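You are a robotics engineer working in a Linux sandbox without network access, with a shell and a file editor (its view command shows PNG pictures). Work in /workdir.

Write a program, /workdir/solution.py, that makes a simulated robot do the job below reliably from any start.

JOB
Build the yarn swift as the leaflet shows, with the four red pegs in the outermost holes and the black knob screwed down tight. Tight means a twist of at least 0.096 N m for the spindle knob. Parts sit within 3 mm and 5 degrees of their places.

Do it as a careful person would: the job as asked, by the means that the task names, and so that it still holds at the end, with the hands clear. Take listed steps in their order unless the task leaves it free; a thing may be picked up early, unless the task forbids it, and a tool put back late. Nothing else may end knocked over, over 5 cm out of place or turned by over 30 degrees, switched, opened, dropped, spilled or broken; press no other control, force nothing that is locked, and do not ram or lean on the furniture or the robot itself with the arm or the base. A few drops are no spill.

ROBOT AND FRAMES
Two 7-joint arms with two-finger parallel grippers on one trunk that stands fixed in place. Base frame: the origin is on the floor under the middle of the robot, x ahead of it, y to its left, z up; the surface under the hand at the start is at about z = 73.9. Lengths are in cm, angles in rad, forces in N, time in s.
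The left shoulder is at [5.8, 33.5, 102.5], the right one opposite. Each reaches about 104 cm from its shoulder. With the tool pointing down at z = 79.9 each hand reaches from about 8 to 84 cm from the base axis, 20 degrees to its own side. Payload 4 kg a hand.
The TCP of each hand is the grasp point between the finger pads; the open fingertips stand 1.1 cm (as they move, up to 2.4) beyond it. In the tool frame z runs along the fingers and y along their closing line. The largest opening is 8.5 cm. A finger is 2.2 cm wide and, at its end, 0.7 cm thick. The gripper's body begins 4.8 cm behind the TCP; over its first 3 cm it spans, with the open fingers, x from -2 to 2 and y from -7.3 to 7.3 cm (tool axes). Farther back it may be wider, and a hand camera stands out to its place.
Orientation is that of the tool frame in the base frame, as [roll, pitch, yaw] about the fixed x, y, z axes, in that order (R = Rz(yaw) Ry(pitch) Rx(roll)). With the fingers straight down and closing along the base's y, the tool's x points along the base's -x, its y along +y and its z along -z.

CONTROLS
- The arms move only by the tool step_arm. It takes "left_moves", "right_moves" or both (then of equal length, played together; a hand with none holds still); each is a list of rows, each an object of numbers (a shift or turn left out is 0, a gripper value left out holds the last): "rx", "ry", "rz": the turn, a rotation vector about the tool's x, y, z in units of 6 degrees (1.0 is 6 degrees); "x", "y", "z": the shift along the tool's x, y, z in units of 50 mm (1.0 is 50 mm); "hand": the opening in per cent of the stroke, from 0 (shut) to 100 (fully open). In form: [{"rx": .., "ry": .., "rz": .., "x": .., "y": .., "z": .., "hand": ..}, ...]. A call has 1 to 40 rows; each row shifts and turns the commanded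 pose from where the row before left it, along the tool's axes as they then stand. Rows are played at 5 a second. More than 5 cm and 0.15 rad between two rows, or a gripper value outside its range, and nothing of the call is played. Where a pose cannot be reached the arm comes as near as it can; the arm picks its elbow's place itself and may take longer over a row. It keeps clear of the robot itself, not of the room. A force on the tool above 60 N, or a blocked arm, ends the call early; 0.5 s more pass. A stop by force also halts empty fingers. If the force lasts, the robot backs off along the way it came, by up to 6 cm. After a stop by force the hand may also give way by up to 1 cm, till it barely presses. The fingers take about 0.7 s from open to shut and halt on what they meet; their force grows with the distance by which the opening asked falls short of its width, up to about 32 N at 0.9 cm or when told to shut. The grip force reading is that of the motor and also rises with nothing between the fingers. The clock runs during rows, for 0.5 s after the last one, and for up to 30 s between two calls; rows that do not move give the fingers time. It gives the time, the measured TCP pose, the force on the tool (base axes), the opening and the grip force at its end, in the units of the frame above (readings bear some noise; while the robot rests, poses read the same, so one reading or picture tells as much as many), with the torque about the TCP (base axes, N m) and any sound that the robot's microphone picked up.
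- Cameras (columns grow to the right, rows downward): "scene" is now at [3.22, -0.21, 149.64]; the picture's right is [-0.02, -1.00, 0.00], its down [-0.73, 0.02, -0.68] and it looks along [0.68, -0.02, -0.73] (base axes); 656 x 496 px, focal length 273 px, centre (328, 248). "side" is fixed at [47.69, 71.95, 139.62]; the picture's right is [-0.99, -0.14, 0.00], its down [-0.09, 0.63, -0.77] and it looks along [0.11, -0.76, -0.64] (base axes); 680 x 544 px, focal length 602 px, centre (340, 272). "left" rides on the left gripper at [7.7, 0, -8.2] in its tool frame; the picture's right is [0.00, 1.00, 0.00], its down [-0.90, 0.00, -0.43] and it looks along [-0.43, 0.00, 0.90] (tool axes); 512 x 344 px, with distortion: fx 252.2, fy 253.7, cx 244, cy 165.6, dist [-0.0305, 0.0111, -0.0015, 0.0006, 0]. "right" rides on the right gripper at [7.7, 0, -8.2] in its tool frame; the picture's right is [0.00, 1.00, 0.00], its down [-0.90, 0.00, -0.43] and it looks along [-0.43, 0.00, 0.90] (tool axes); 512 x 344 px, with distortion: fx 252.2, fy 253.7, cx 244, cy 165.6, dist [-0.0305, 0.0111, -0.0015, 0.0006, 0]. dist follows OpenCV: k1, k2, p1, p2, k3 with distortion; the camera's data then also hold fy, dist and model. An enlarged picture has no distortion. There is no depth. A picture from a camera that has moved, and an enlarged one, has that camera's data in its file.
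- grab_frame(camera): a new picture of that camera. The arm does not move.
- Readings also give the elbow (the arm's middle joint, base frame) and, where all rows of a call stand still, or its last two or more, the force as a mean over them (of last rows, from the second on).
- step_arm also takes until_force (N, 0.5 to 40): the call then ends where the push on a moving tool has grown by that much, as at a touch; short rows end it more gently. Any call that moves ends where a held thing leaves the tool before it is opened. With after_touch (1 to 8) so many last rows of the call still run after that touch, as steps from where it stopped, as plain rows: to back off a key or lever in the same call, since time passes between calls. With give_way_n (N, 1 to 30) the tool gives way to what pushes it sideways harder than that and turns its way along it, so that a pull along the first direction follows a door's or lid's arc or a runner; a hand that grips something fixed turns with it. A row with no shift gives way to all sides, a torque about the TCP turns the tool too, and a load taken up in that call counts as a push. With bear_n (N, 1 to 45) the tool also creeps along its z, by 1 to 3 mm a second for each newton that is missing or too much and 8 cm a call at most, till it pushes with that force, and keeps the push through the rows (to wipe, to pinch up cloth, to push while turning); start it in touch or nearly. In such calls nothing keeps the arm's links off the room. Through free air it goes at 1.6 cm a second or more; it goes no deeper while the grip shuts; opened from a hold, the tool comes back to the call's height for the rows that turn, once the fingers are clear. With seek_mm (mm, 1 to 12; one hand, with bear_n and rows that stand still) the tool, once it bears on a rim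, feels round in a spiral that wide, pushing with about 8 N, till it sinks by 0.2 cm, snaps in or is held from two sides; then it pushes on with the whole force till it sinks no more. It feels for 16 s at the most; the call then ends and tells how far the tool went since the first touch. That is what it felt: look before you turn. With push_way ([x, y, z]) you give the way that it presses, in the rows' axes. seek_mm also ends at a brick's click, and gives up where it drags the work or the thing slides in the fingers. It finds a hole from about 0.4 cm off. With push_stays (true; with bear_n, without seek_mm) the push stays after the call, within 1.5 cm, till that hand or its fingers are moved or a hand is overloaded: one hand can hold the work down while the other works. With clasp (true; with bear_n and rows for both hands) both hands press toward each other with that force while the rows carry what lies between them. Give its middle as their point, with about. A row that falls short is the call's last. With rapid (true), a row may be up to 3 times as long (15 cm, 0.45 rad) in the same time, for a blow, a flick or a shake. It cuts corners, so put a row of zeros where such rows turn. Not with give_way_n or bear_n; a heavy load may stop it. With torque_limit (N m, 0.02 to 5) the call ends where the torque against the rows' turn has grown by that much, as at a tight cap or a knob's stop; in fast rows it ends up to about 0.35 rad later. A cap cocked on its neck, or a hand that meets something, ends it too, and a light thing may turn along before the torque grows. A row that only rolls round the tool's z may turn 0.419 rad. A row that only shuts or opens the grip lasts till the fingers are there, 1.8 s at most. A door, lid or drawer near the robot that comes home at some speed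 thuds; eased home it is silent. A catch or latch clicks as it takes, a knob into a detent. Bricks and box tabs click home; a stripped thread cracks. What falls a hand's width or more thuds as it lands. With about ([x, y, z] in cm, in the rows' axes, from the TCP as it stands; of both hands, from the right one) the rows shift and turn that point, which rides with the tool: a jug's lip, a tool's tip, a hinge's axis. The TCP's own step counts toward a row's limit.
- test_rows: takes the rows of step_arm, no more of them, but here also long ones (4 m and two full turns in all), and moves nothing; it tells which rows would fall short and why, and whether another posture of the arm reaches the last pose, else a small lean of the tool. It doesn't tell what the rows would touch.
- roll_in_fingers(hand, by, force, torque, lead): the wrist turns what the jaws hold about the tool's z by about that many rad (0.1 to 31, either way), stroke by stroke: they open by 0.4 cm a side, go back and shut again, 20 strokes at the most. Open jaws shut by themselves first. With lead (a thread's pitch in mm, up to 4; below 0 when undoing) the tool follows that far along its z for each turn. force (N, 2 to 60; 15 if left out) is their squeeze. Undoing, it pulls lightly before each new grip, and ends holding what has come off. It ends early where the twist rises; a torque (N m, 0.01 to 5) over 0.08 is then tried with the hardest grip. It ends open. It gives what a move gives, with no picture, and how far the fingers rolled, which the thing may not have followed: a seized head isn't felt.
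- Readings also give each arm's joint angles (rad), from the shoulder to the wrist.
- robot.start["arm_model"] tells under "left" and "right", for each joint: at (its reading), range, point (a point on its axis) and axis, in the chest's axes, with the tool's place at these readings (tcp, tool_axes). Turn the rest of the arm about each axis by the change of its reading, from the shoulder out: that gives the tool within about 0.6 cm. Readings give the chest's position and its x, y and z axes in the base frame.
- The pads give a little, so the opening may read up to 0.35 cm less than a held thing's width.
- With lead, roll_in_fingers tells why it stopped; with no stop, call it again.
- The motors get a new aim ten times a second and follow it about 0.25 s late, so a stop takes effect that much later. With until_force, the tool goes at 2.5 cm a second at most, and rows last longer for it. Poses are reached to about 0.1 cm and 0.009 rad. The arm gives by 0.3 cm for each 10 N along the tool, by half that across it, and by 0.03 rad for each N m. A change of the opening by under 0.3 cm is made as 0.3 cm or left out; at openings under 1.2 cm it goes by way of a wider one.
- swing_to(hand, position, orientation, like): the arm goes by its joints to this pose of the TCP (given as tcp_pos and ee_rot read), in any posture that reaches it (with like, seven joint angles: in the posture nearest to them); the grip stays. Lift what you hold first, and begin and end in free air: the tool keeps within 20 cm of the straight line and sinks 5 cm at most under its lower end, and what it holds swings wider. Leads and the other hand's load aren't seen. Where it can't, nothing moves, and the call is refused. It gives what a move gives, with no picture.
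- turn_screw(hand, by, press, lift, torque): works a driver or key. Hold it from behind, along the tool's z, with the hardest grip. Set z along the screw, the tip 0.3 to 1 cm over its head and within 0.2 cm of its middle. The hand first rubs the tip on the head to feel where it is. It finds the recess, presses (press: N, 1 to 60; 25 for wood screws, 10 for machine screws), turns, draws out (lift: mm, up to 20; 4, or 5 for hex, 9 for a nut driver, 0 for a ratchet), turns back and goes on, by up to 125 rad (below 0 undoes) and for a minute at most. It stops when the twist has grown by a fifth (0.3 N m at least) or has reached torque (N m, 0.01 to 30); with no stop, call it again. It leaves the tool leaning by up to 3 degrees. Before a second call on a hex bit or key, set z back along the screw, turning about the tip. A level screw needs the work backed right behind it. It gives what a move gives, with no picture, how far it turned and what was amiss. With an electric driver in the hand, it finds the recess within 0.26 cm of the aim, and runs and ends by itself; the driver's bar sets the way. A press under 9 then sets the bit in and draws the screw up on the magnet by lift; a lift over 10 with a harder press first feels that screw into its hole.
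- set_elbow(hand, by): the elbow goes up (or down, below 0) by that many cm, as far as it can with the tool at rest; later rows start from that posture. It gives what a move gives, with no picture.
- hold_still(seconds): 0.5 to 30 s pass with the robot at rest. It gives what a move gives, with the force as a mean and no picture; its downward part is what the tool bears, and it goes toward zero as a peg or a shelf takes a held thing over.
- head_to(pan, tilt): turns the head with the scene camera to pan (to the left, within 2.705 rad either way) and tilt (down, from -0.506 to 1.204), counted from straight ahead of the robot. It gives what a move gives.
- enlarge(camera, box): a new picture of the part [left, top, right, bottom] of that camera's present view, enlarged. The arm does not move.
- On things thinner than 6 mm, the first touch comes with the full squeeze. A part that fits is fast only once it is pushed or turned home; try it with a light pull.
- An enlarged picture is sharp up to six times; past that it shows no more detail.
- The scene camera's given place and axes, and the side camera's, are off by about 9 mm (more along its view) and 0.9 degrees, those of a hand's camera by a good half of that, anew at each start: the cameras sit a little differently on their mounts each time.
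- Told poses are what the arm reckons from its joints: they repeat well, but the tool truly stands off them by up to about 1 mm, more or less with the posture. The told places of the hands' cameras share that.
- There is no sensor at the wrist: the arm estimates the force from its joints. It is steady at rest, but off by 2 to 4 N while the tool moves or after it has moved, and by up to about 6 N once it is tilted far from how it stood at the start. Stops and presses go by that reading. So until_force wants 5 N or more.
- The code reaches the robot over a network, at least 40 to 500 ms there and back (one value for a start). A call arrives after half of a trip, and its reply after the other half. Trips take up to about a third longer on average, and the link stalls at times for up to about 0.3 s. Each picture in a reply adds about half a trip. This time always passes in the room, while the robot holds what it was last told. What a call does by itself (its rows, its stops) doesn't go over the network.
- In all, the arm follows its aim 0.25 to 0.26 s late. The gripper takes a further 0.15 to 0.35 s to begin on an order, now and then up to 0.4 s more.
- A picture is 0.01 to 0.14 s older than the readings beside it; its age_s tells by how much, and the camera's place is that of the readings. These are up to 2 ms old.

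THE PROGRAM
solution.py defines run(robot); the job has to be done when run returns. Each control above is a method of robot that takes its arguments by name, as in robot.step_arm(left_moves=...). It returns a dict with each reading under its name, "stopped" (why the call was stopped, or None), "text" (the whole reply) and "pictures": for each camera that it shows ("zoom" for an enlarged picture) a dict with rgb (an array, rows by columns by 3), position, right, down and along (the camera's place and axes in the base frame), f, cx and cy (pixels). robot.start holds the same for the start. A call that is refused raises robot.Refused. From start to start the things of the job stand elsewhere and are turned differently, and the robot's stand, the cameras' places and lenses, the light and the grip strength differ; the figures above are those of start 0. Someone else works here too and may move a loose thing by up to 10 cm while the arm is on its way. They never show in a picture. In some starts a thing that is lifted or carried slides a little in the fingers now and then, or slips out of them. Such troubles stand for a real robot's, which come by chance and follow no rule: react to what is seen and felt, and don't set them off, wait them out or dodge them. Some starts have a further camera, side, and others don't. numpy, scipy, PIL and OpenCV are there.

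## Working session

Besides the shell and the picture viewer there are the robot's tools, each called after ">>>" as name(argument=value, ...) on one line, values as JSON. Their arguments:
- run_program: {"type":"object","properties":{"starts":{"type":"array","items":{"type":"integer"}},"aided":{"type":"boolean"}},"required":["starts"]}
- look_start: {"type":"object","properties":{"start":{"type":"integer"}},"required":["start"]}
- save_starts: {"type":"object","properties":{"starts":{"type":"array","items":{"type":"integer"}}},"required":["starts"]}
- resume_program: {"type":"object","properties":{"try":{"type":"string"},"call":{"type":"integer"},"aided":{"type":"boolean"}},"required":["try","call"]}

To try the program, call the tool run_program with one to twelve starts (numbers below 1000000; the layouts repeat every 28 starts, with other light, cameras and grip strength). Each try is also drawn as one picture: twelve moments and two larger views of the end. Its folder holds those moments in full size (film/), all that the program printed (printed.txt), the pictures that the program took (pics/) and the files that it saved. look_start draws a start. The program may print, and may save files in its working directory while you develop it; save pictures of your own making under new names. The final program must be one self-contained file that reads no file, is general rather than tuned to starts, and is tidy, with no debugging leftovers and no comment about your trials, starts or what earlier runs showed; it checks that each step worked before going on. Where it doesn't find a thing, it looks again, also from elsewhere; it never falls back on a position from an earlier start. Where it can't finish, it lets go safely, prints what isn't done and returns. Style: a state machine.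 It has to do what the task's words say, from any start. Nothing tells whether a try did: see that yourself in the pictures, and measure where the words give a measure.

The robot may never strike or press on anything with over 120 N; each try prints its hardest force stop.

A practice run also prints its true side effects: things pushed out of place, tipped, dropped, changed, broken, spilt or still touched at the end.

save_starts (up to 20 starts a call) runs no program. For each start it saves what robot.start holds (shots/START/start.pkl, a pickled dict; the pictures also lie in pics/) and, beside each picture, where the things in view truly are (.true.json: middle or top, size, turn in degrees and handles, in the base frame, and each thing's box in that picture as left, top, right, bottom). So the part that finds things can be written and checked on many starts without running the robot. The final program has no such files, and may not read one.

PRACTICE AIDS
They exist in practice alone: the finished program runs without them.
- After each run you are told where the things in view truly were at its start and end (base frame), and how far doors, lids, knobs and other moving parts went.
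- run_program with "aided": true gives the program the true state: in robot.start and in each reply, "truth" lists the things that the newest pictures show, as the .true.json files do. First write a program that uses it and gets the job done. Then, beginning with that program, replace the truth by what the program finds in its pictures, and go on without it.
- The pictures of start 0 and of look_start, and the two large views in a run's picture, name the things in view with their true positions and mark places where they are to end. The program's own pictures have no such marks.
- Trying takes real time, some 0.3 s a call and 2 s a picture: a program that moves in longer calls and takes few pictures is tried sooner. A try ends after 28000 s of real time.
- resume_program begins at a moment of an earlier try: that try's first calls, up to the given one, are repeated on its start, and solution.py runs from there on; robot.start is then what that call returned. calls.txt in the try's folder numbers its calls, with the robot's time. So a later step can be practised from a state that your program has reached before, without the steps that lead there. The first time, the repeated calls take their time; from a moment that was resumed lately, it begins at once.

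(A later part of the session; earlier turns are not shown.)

```bash
cd /workdir && ls && ls dev src && wc -l src/*.py
```

```text
__pycache__
dev
pics
runs
shots
solution.py
src
start0
dev:
_all.py
base.py
cache
cal_010_start1.pkl
cal_010_start10.pkl
cal_010_start12.pkl
cal_010_start13.pkl
cal_010_start2.pkl
cal_010_start7.pkl
cal_012_start11.pkl
cal_012_start14.pkl
cal_012_start15.pkl
cal_012_start16.pkl
cal_012_start17.pkl
cal_012_start19.pkl
cal_012_start3.pkl
cal_012_start4.pkl
cal_012_start5.pkl
cal_012_start6.pkl
cal_012_start8.pkl
cal_012_start9.pkl
cal_013_start0.pkl
cal_013_start3.pkl
cal_013_start8.pkl
cmd.py
cyc.py
debug.py
e1.py
e10.py
e11.py
e2.py
e3.py
e4.py
e5.py
e6.py
e7.py
e8.py
e9.py
ed.py
f.py
fits_016_start3.pkl
fits_016_start9.pkl
gv.py
h.py
jj.py
joints.npy
lay.py
lg.py
list.py
m.png
m0.png
m1.png
mc.py
mk.sh
mont.py
p1.py
pic.py
plot.py
prof.py
prof.txt
r1.py
rel.py
res.py
resid.py
src_016
src_021
src_023
src_024
src_025
src_026
src_027
src_old
st.py
t1.py
t10.py
t11.py
t12.py
t2.py
t3.py
t4.py
t5.py
t6.py
t7.py
t8.py
t9.py
tt.py
v1.py
v2.py
v3.py
x1.py
x_drop.py
x_release.py

src:
a_geom.py
b_parts.py
c_fit.py
d_calib.py
e_find.py
f_arm.py
g_plan.py
h_scene.py
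i_route.py
j_watch.py
k_job.py
   127 src/a_geom.py
   268 src/b_parts.py
   188 src/c_fit.py
    44 src/d_calib.py
   250 src/e_find.py
   198 src/f_arm.py
   138 src/g_plan.py
   128 src/h_scene.py
   108 src/i_route.py
    73 src/j_watch.py
   589 src/k_job.py
  2111 total
```

```bash
cd /workdir && cat src/a_*.py src/b_*.py src/c_*.py
```

```text
"""Builds the yarn swift: collar, pale arm, dark arm, knob, then the four pegs.

The head camera finds the parts; the hand cameras, calibrated on the arms of
the kit, measure them closely by fitting their outlines to the pictures.  Each
pick and each placement is planned for reach and clearance and then checked.
Lengths are in cm and angles in rad; a pose is a 4 x 4 matrix in the base frame.
"""
import contextlib
import copy
import enum
import itertools
import math
from typing import NamedTuple

import cv2
import numpy as np
from scipy.spatial import ConvexHull
from scipy.spatial.transform import Rotation

DEG = np.pi / 180
AHEAD, _, UP = np.eye(3)


class Setback(Exception):
    """A step did not work; the robot looks round anew and takes it up again."""


# ---------------------------------------------------------------- geometry

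def turn(vector):
    return cv2.Rodrigues(np.asarray(vector, float))[0]


def turn_vector(axes):
    return Rotation.from_matrix(axes).as_rotvec()


def pose(place=(0, 0, 0), axes=np.eye(3)):
    matrix = np.eye(4)
    matrix[:3, :3], matrix[:3, 3] = axes, place
    return matrix


def carried(matrix, points):
    return np.asarray(points) @ matrix[:3, :3].T + matrix[:3, 3]


def seen_from(frame, placed):
    return np.linalg.inv(frame) @ placed


def level(angle):
    return np.array([np.cos(angle), np.sin(angle), 0.0])


def bearing(vector):
    return np.arctan2(vector[1], vector[0])


def tipping(axis, heading):
    """The angle by which an axis leans from the upright toward the heading."""
    return np.arctan2(axis @ level(heading), axis[2])


def nearest(angle, to, period=2 * np.pi):
    return to + (angle - to + period / 2) % period - period / 2


def length(vectors):
    return np.linalg.norm(vectors, axis=-1)


def line(start, end, spacing):
    return np.linspace(start, end, int(length(np.subtract(end, start)) / spacing) + 2)


def around(point, reach):
    return point + reach * np.vstack([np.eye(3), -np.eye(3)])


def ring(radius, height, count=48):
    angles = np.arange(count) * 2 * np.pi / count
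    return np.c_[radius * np.cos(angles), radius * np.sin(angles), np.full(count, height)]


def cheapest(entries):
    """Entries that begin with their cost, in its order."""
    return sorted(entries, key=lambda entry: entry[0])


def tool_axes(heading, lean):
    """Fingers down, the camera looking toward `heading`; `lean` swings the fingertips that way."""
    x, y, out, down = math.cos(heading), math.sin(heading), math.sin(lean), math.cos(lean)
    return np.array([[-x * down, -y, x * out], [-y * down, x, y * out], [-out, 0, -down]])


class Solid:
    """A convex body, given by its corners."""

    def __init__(self, corners):
        self.corners = np.asarray(corners, float)
        self.planes = np.unique(ConvexHull(self.corners).equations.round(6), axis=0)

    def blocks(self, eye, points, margin=0.0, beyond=1.0):
        """Which lines of sight from the eye to the points pass through the body."""
        outside = self.planes[:, :3] @ eye + self.planes[:, 3] - margin
        rate = (points - eye) @ self.planes[:, :3].T
        crossing = -outside / np.where(abs(rate) < 1e-9, 1e-9, rate)
        enters = np.where(rate < -1e-9, crossing, 0).max(1)
        leaves = np.where(rate < -1e-9, beyond, crossing).min(1)
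        return enters < leaves


def solve(errors, spread, start=None, rounds=3):
    """Robust least squares: `errors` come in units of their noise, `spread` is each unknown's prior."""
    spread = np.asarray(spread, float)
    unknowns = np.zeros(len(spread)) if start is None else np.array(start, float)
    free = np.flatnonzero(spread)
    for _ in range(rounds):
        error, weight = errors(unknowns)
        steps = np.eye(len(spread))[free] * 1e-4
        slopes = np.array([errors(unknowns + step)[0] - error for step in steps]) / 1e-4
        weighted = slopes * weight / (1 + error ** 2)
        prior = spread[free] ** -2
        unknowns[free] -= np.linalg.solve(weighted @ slopes.T + np.diag(prior),
                                          weighted @ error + prior * unknowns[free])
    return unknowns


# ---------------------------------------------------------------- the kit, at its nominal size

BAR_LENGTH, BAR_WIDTH, BAR_HEIGHT = 42.0, 3.05, 1.72
HOLE_PLACES, HOLE_RADIUS, BORE_RADIUS, NOTCH = (11.46, 15.28, 19.1), 0.508, 0.468, 1.6
FOOT_RADIUS, FOOT_HEIGHT, SPINDLE_TOP = 7.17, 2.26, 6.98
COLLAR_HEIGHT, KNOB_HEIGHT, PEG_HEIGHT, TENON = 1.52, 2.89, 8.56, 1.23
BLOCK_HALF, BLOCK_HEIGHT = 5.25, 1.4

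# Turned parts: convex pieces, each a list of (radius, height) from the bottom up.
PROFILES = {
    "foot": [[(FOOT_RADIUS, 0.58), (FOOT_RADIUS, 1.86), (6.8, FOOT_HEIGHT)],
             [(0.38, FOOT_HEIGHT), (0.38, SPINDLE_TOP)]],
    "collar": [[(1.585, 0), (1.63, 0.05), (1.63, 1.47), (1.585, COLLAR_HEIGHT)]],
    "knob": [[(1.04, 0), (1.04, 1.53)], [(1.58, 1.53), (1.58, 2.6), (1.31, KNOB_HEIGHT)]],
    "peg": [[(0.35, 0), (0.48, 0.15), (0.48, TENON)], [(0.868, TENON), (0.727, 7.2)],
            [(0.727, 7.2), (0.895, 7.62), (0.858, 8.16), (0.49, PEG_HEIGHT)]],
}


class Part:
    """One thing of the kit; its origin is the middle of its underside."""
    overturned = False

    def __init__(self, kind, placed, scale):
        self.kind, self.pose, self.scale = kind, placed, scale
        self.quality = 0.0

    @property
    def place(self):
        return self.pose[:3, 3]

    @property
    def axis(self):
        return self.pose[:3, 2]

    @property
    def middle(self):
        return self.world(UP * self.height / 2)

    @property
    def upright(self):
        return self.axis[2] > 0.998

    @property
    def shape(self):
        """Points all over its outside."""
        return self.world(self.skin)

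    @property
    def close_up(self):
        """What a close look at it has to show."""
        return np.vstack([self.world(self.focus), around(self.middle, max(3.0, self.height / 2))])

    def at(self, placed):
        twin = copy.copy(self)
        twin.pose = placed
        return twin

    def world(self, points):
        return carried(self.pose, np.asarray(points) * self.scale)

    def local(self, points):
        return carried(np.linalg.inv(self.pose), points) / self.scale

    def moved(self, shift=(0, 0, 0), spin=np.eye(3), about=np.zeros(3)):
        return self.at(pose(about + shift - spin @ about, spin) @ self.pose)

    def gripped(self, tool):
        """The part as it lies once the tool's pads have squared and centred it."""
        closing = tool[:3, 1]
        return self.moved(closing * ((tool[:3, 3] - self.middle) @ closing),
                          turn(np.cross(self.flank(closing), closing)), self.middle)

    def hides(self, eye, points):
        eye, points = self.local(eye), self.local(points)
        return np.any([solid.blocks(eye, points, 0.15) for solid in self.solids], axis=0)


class Turned(Part):
    """The foot, the collar, the knob or a peg."""
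    SOLIDS = {kind: [Solid(np.vstack([ring(*point) for point in piece])) for piece in pieces]
              for kind, pieces in PROFILES.items()}

    def __init__(self, kind, placed, scale):
        super().__init__(kind, placed, scale)
        self.solids, self.height = self.SOLIDS[kind], PROFILES[kind][-1][-1][1]
        rings = [ring(radius, height, 8 + int(5 * radius)) for piece in PROFILES[kind]
                 for lower, upper in zip(piece, piece[1:]) for radius, height in line(lower, upper, 1.5)]
        self.skin = np.vstack([np.zeros(3), *rings])
        self.focus = self.skin[self.skin[:, 2] < 3]

    def columns(self):
        """What it takes up, seen from above: rows of two end points, a radius and the height of the top."""
        return [[*self.world(UP * piece[0][1])[:2], *self.world(UP * piece[-1][1])[:2],
                 max(piece)[0] * self.scale, self.world(solid.corners)[:, 2].max()]
                for piece, solid in zip(PROFILES[self.kind], self.solids)]

    def headings(self):
        """The headings with which a hand can hold it, its axis lying flat between the pads."""
        if abs(self.axis[2]) > 0.99:
            return np.arange(36) * 10 * DEG
        return bearing(self.axis) + np.array([0, np.pi])

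    def flank(self, closing):
        """The way that the side faces on which a pad closes."""
        return closing - self.axis * (self.axis @ closing)

    def tipped(self, heading):
        return tipping(self.axis, heading)

    def outline(self, view):
        """Points on the edges that the view should show, and the edges' directions."""
        eye = self.local(view.eye)
        points, tangents = [], []
        for solid in self.solids:
            pixels = view.project(self.world(solid.corners)).astype(np.float32)
            order = cv2.convexHull(pixels, returnPoints=False).ravel()
            order = np.r_[order, order[0]]
            run = np.r_[0, np.cumsum(length(np.diff(pixels[order], axis=0)))]
            marks = np.linspace(0, run[-1], int(np.clip(run[-1] / 4, 24, 140)), endpoint=False)
            side = np.searchsorted(run, marks, "right") - 1
            first, step = solid.corners[order[side]], np.diff(solid.corners[order], axis=0)[side]
            rim = first + step * ((marks - run[side]) / np.diff(run)[side])[:, None]
            free = np.ones(len(rim), bool)
            for other in self.solids:
                if other is not solid:
                    free &= ~other.blocks(eye, rim, 0.02, beyond=9.0)
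            points.append(rim[free])
            tangents.append(step[free])
        if self.kind == "collar" and not 0 < eye[2] < COLLAR_HEIGHT:
            bore = ring(BORE_RADIUS, COLLAR_HEIGHT - 0.05 if eye[2] > 0 else 0.05, 36)
            points.append(bore)
            tangents.append(np.cross(UP, bore))
        if self.kind == "peg" and eye[2] - PEG_HEIGHT > 0.4 * length(eye[:2]):
            crown = ring(0.49, PEG_HEIGHT, 30)
            points.append(crown)
            tangents.append(np.cross(UP, crown))
        return np.vstack(points), np.vstack(tangents)


class Bar(Part):
    """One of the two arms, along its x axis: "pale" is notched above, "dark" below."""
    height = BAR_HEIGHT
    solids = [Solid(list(itertools.product((-BAR_LENGTH / 2, BAR_LENGTH / 2),
                                           (-BAR_WIDTH / 2, BAR_WIDTH / 2), (0, BAR_HEIGHT))))]
    holes = np.array([(side * x, 0, BAR_HEIGHT) for side in (-1, 1) for x in HOLE_PLACES])
    skin = np.vstack([line(corner, corner * (-1, 1, 1), 1.0) for corner in solids[0].corners[:4]])
    focus = solids[0].corners * (0.15, 1, 1)

    @property
    def heading(self):
        return bearing(self.pose[:3, 0])

    @property
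    def overturned(self):
        return self.axis[2] < abs(self.pose[2, 1])

    def columns(self):
        stops = self.world(line(-AHEAD, AHEAD, 0.7) * (BAR_LENGTH / 2 - 0.5) + UP * BAR_HEIGHT / 2)
        half_high = abs(self.pose[2, 1:3]) @ (BAR_WIDTH, BAR_HEIGHT) * self.scale / 2
        return [[*start[:2], *end[:2], BAR_WIDTH / 2 * self.scale, max(start[2], end[2]) + half_high]
                for start, end in zip(stops, stops[1:])]

    def headings(self):
        return self.heading + np.array([0, np.pi])

    def flank(self, closing):
        return max((side * self.pose[:3, k] for side in (-1, 1) for k in (1, 2)), key=closing.dot)

    def tipped(self, heading):
        return nearest(tipping(self.pose[:3, 0], heading) - np.pi / 2, 0, np.pi)

    def outline(self, view):
        eye = self.local(view.eye)
        x, y = BAR_LENGTH / 2, BAR_WIDTH / 2
        sides = [((end * x, 0.2 - y), (end * x, y - 0.2), end * eye[0] - x) for end in (-1, 1)]
        sides += [((end * (NOTCH + 0.3), side * y), (end * (x - 0.2), side * y), side * eye[1] - y)
                  for end in (-1, 1) for side in (-1, 1)]
        edges = [ring(HOLE_RADIUS, 0) + hole for hole in self.holes if eye[2] > BAR_HEIGHT + 0.15 * abs(eye[1])]
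        in_notch = (self.kind == "pale") == (eye[2] > 0)
        if abs(eye[2] - BAR_HEIGHT / 2) > 1 + max(0.15 * abs(eye[1]), 0.7 * abs(eye[0]) * in_notch):
            edges.append(ring(BORE_RADIUS, BAR_HEIGHT * (0.5 if in_notch else eye[2] > 0)))
        on_rings = sum(map(len, edges))
        for (start, end, before), (height, above) in itertools.product(sides, ((0, -eye[2]),
                                                                               (BAR_HEIGHT, eye[2] - BAR_HEIGHT))):
            least, most = sorted((before, above))  # of a face seen at a grazing angle, either edge may show
            if most > 0.15 * abs(least) and not 0.025 * most < least < 0.15 * most:
                edges.append(line((*start, height), (*end, height), 0.2))
        if not edges:
            return np.zeros((2, 0, 3))
        points, tangents = np.vstack(edges), np.vstack([np.gradient(edge, axis=0) for edge in edges])
        pixels_apart = np.where(np.arange(1, len(points)) < on_rings, 2.5, 10)
        run = np.cumsum(length(np.diff(view.project(self.world(points)), axis=0)) / pixels_apart)
        spaced = np.flatnonzero(np.diff(run // 1)) + 1
        return points[spaced], tangents[spaced]


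class Block(Part):
    """The square block on the tray that the pegs come in."""
    height = BLOCK_HEIGHT
    skin = np.array(list(itertools.product((-BLOCK_HALF, BLOCK_HALF), (-BLOCK_HALF, BLOCK_HALF), (0, BLOCK_HEIGHT))))
    solids = [Solid(skin * (1, 1, 0.7))]  # a little low, so that it does not hide what lies on it

    def columns(self):
        rows = line((1 - BLOCK_HALF, 1 - BLOCK_HALF, BLOCK_HEIGHT), (1 - BLOCK_HALF, BLOCK_HALF - 1, BLOCK_HEIGHT), 2)
        return [[*start[:2], *end[:2], 1.15, end[2]]
                for start, end in zip(self.world(rows), self.world(rows * (-1, 1, 1)))]


def new_part(kind, placed, scale):
    return (Turned if kind in PROFILES else Bar)(kind, placed, scale)


# ---------------------------------------------------------------- the gripper

WIDE_OPEN = 8.5
PAD = 1.1  # half the width of a finger

# For each kind: the height at which it is held, its width there, and how far the fingertips go past that.
GRIPS = {"foot": (5.0, 0.76, 2.0), "collar": (0.76, 3.26, 0.5), "knob": (2.07, 3.16, 0.7), "peg": (4.4, 1.6, 2.0),
         "pale": (0.86, BAR_WIDTH, 0.5), "dark": (0.86, BAR_WIDTH, 0.5)}
BAR_GRIP = 3.3  # an arm is held this far from its middle, so that the camera sees the spindle's hole
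SLIDES = {"pale": (4.0,), "dark": (4.0,), "peg": (1.2, -1.0)}  # grips farther along, where the usual one has no room


def fingertip(opening):
    """How far the fingertips stand beyond the TCP."""
    return np.sqrt(5.715 ** 2 - ((opening - 1.25) / 2) ** 2) - 3.315


def gripper_pieces(opening):
    """Half of the hand as prisms along the tool's x: (x from, x to, outline in y and z)."""
    pad, tip = opening / 2, fingertip(opening)
    return [
        (-PAD, PAD, [(pad, tip - 3.75), (pad, tip), (pad + 0.75, tip), (pad + 0.75, tip - 3.75)]),
        (-0.8, 0.8, [(pad + 0.7, tip - 4), (pad + 0.7, tip - 0.6), (pad + 1.4, tip - 0.6),
                     (pad + 1.7, tip - 4)]),
        (-1.5, 1.5, [(pad + 0.3, tip - 5.6), (pad + 0.3, tip - 3.6), (pad + 1.8, tip - 3.6),
                     (pad + 3.1, tip - 4.3), (7.0, -6.6), (7.0, -8)]),
        (-2.0, 2.0, [(0, -8), (0, -4.8), (3.8, -4.8), (3.8, -8)]),
        (-5.6, -3.0, [(0, -12.3), (0, -8.5), (1.5, -8.5), (1.5, -12.3)]),
        (6.5, 10.1, [(0, -11.7), (0, -8), (1.5, -8), (1.5, -11.7)]),
        (3.7, 8.1, [(0, -19), (0, -13.8), (5, -13.8), (5, -19)]),
    ]


def gripper_skin(opening):
    """Points all over the hand and its wrist, in the tool's frame."""
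    hand = [(x, side * y, z) for back, front, outline in gripper_pieces(opening) for side in (-1, 1)
            for start, end in zip(outline, outline[1:] + outline[:1]) for y, z in line(start, end, 1.6)[1:]
            for x in np.linspace(back, front, int((front - back) / 1.6) + 2)]
    return np.vstack([hand, *(ring(np.interp(back, (13, 14, 28), (4, 4.8, 5.6)), -back, 18)
                              for back in range(8, 37, 2))])


class Fingers:
    """The fingers of a hand, as something that stands in a camera's way."""

    def __init__(self, tool, opening):
        self.to_tool = np.linalg.inv(tool)
        self.solids = [Solid([(x, side * y, z) for x in (back, front) for y, z in outline])
                       for back, front, outline in gripper_pieces(opening)[:3] for side in (-1, 1)]

    def hides(self, eye, points):
        eye, points = carried(self.to_tool, eye), carried(self.to_tool, points)
        return np.any([solid.blocks(eye, points, 0.2) for solid in self.solids], axis=0)


# ---------------------------------------------------------------- pictures and outline fitting

class View:
    """A picture without distortion, with its camera and what stands in its way."""

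    def __init__(self, picture, camera):
        axes = np.c_[picture["right"], picture["down"], picture["along"]]
        self.told = pose(picture["position"], Rotation.from_matrix(axes).as_matrix())
        self.focal, self.centre = picture["f"], np.array([picture["cx"], picture["cy"]])
        self.rgb = np.sqrt(cv2.GaussianBlur(picture["rgb"].astype(np.float32) ** 2, (0, 0), 0.8))
        self.size = np.array(self.rgb.shape[1::-1])
        self.camera, self.hidden_by = camera, camera.hidden_by

    @property
    def frame(self):
        return self.told @ self.camera.error

    @property
    def eye(self):
        return self.frame[:3, 3]

    def depth(self, points):
        return (points - self.eye) @ self.frame[:3, 2]

    def project(self, points, frame=None):
        frame = self.frame if frame is None else frame
        seen = (points - frame[:3, 3]) @ frame[:3, :3]
        return seen[..., :2] / np.maximum(seen[..., 2:], 0.5) * self.focal + self.centre

    def on_plane(self, pixels, height):
        flat = (np.asarray(pixels, float) - self.centre) / self.focal
        rays = flat @ self.frame[:3, :2].T + self.frame[:3, 2]
        return self.eye + rays * (height - self.eye[2]) / np.minimum(rays[..., 2:], -1e-3)

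    def sample(self, pixels, image=None):
        return cv2.remap(self.rgb if image is None else image, pixels.astype(np.float32), None,
                         cv2.INTER_LINEAR, borderMode=cv2.BORDER_REPLICATE)

    def shows(self, points, hidden_by=()):
        pixels = self.project(points)
        shown = (self.depth(points) > 3) & np.all((pixels > 3) & (pixels < self.size - 4), axis=1)
        for thing in (*self.hidden_by, *hidden_by):
            if shown.any():
                shown[shown] = ~thing.hides(self.eye, points[shown])
        return shown


class Camera:
    """A camera of the robot; `error` is how it truly sits against its told pose."""

    def __init__(self, robot, name):
        self.robot, self.name = robot, name
        self.error, self.hidden_by = np.eye(4), []
        self.lens = View(robot.start["pictures"][name], self)
        self.told = self.lens.told

    def look(self, points=None):
        """A new view: the whole, or enlarged to show these points."""
        size = self.lens.size
        corner, span = np.zeros(2), size
        if points is not None:
            pixels = np.clip(self.lens.project(points, self.told @ self.error), 0, size)
            span = size * np.clip(1.25 * max(np.ptp(pixels, axis=0) / size) + 0.04, 1 / 6, 1)
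            corner = np.clip((pixels.min(0) + pixels.max(0) - span) / 2, 0, size - span)
        box = [int(edge) for edge in (*corner, *(corner + span))]
        view = View(self.robot.enlarge(camera=self.name, box=box)["pictures"]["zoom"], self)
        self.told = view.told
        return view


class Edges:
    """The visible outline of a part in one view, and where the picture has edges near it."""
    CONTRAST = 1.5  # grey levels a pixel

    def __init__(self, part, view, hidden_by):
        points, tangents = part.outline(view)
        shown = view.shows(part.world(points), hidden_by)
        self.view, self.points = view, points[shown]
        self.world = part.world(self.points)
        self.pixels = view.project(self.world)
        along = view.project(part.world(self.points + 0.01 * tangents[shown])) - self.pixels
        self.normals = along[:, ::-1] * (1, -1) / np.maximum(length(along), 1e-9)[:, None]
        self.grain = view.depth(self.world) / view.focal  # cm a pixel
        self.noise = np.maximum(0.5, (0.04 if part.kind == "knob" else 0.02) / self.grain)

    def support(self, motions, trials, coarseness):
        """How well each trial, a mix of the outline's motions, lays it on edges of the right direction."""
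        shrink = float(min(1, np.median(self.grain) / coarseness))
        image = cv2.resize(self.view.rgb, None, fx=shrink, fy=shrink, interpolation=cv2.INTER_AREA)
        du, dv = np.gradient(image, axis=1), np.gradient(image, axis=0)
        uu, uv, vv = (du * du).sum(2), (du * dv).sum(2), (dv * dv).sum(2)
        whole = uu + vv + 4 * self.CONTRAST ** 2
        shares = [(c * c * uu + 2 * c * s * uv + s * s * vv) / whole for c, s, _ in ring(1, 0, 24)[:12]]
        maps = np.array([cv2.GaussianBlur(np.pad(share ** 4, 1), (0, 0), 0.8) for share in shares])
        bins = np.rint(np.arctan2(*self.normals.T[::-1]) * 12 / np.pi).astype(int) % 12
        total, stride = np.zeros(len(trials)), len(bins) // 100 + 1
        for index in range(0, len(bins), stride):
            pixels = self.view.project(self.world[index] + trials @ motions[:, index])
            u, v = np.clip((pixels + 0.5) * shrink + 1, 0, np.array(image.shape[1::-1]) + 1).astype(int).T
            total += maps[bins[index], v, u]
        return total * stride

    def match(self, reach):
        """Finds, across the outline, the likeliest edge within `reach` cm."""
        width = np.maximum(reach / self.grain, 3 * self.noise + 0.5)
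        steps = np.arange(-int(width.max()) - 2, int(width.max()) + 3)
        spots = self.pixels[:, None] + steps[:, None] * self.normals[:, None]
        sideways = self.normals[:, None, ::-1] * (1.5, -1.5)
        left, right = self.view.sample(spots + sideways), self.view.sample(spots - sideways)
        light = (left ** 2 + right ** 2 + self.view.sample(spots) ** 2) / 3  # a lens blurs light, not grey levels
        across = length(np.gradient(light, axis=1)) / np.sqrt(4 * light.mean((1, 2)) + 1)[:, None]
        peak = (across[:, 1:-1] > across[:, :-2]) & (across[:, 1:-1] >= across[:, 2:])
        peak &= (across > np.maximum(self.CONTRAST, length(left - right) / 2))[:, 1:-1]
        merit = peak * np.sqrt(across[:, 1:-1]) * np.maximum(0, 1.2 - (steps[1:-1] / width[:, None]) ** 2)
        rows, best = np.arange(len(merit)), merit.argmax(1) + 1
        before, top, after = (across[rows, best + k] for k in (-1, 0, 1))
        offset = steps[best] + 0.5 * (after - before) / np.maximum(2 * top - before - after, 1e-6)
        self.found = merit.max(1) > 0
        self.targets = self.pixels + np.where(self.found, offset, 0)[:, None] * self.normals
        return self

    def errors(self, part):
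        miss = self.view.project(part.world(self.points)) - self.targets
        return (miss * self.normals).sum(1) / self.noise


def likely_changes(outlines, moved, spread, count):
    """Searches a grid over all that `spread` allows for the few best changes of pose."""
    motions = [np.array([moved(step).world(edges.points) - edges.world for step in np.diag(spread) * 1e-3]) * 1e3
               for edges in outlines]
    across = np.hstack([((edges.view.project(edges.world + motion * 1e-3) - edges.pixels) * edges.normals).sum(2)
                        * edges.grain * 1e3 for edges, motion in zip(outlines, motions)])
    sizes, ways = np.linalg.eigh(across @ across.T / across.shape[1])
    sizes = np.sqrt(np.maximum(sizes, 1e-12))
    coarseness = max(0.04, 0.7 * np.median(outlines[0].grain))
    while np.prod(2 * (2.5 * sizes // coarseness) + 1) > 30000:
        coarseness *= 1.15
    grid = np.stack(np.meshgrid(*[np.arange(-n, n + 1) for n in 2.5 * sizes // coarseness]), -1).reshape(-1, 6)
    grid = grid[length(grid * coarseness / sizes) < 2.7]
    trials = (grid * coarseness / sizes) @ ways.T
    score = sum(edges.support(motion, trials, coarseness * 1.2) for edges, motion in zip(outlines, motions))
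    best = []
    while len(best) < count and score.max() > 0:
        best.append(trials[score.argmax()] * spread)
        score[length(grid - grid[score.argmax()]) < 2.5] = 0
    return best


def fit(part, views, shift, tilt=(0, 0, 0), axes=np.eye(3), about=None, hidden_by=(), tries=3):
    """The part, moved so that its outline lies on the views' edges; the share that does is its quality.

    `shift` and `tilt` tell how far it may be off along and about `axes`, which stand at `about`.
    """
    about = part.middle if about is None else about
    spread = np.r_[shift, tilt]

    def moved(change):
        return part.moved(axes @ change[:3], turn(axes @ change[3:]), about)

    def outlines(change):
        every = [Edges(moved(change), view, hidden_by) for view in views]
        return [edges for edges in every if len(edges.points) >= 12]

    def refined(change):
        for width in (0.2, 0.14, 0.1, 0.06, 0.06):
            matches = [edges.match(width) for edges in outlines(change)]
            if not matches:
                return 0.0, change
            found, ease = np.concatenate([edges.found for edges in matches]), width / 0.06

            def errors(trial):
                there = moved(trial)
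                return np.concatenate([edges.errors(there) for edges in matches]) / ease, found * 0.2 * ease ** 2

            change = solve(errors, spread, change, rounds=2)
        return np.mean(found / (1 + (errors(change)[0] / 2) ** 4)), change

    def merit(outcome):
        return outcome[0] - 0.01 * np.sum((outcome[1] / np.maximum(spread, 1e-9)) ** 2)

    first = outlines(np.zeros(6))
    starts = [np.zeros(6)] + (likely_changes(first, moved, spread, tries) if first and tries else [])
    quality, change = max(map(refined, starts), key=merit)
    result = moved(change)
    result.quality = float(quality)
    return result
```

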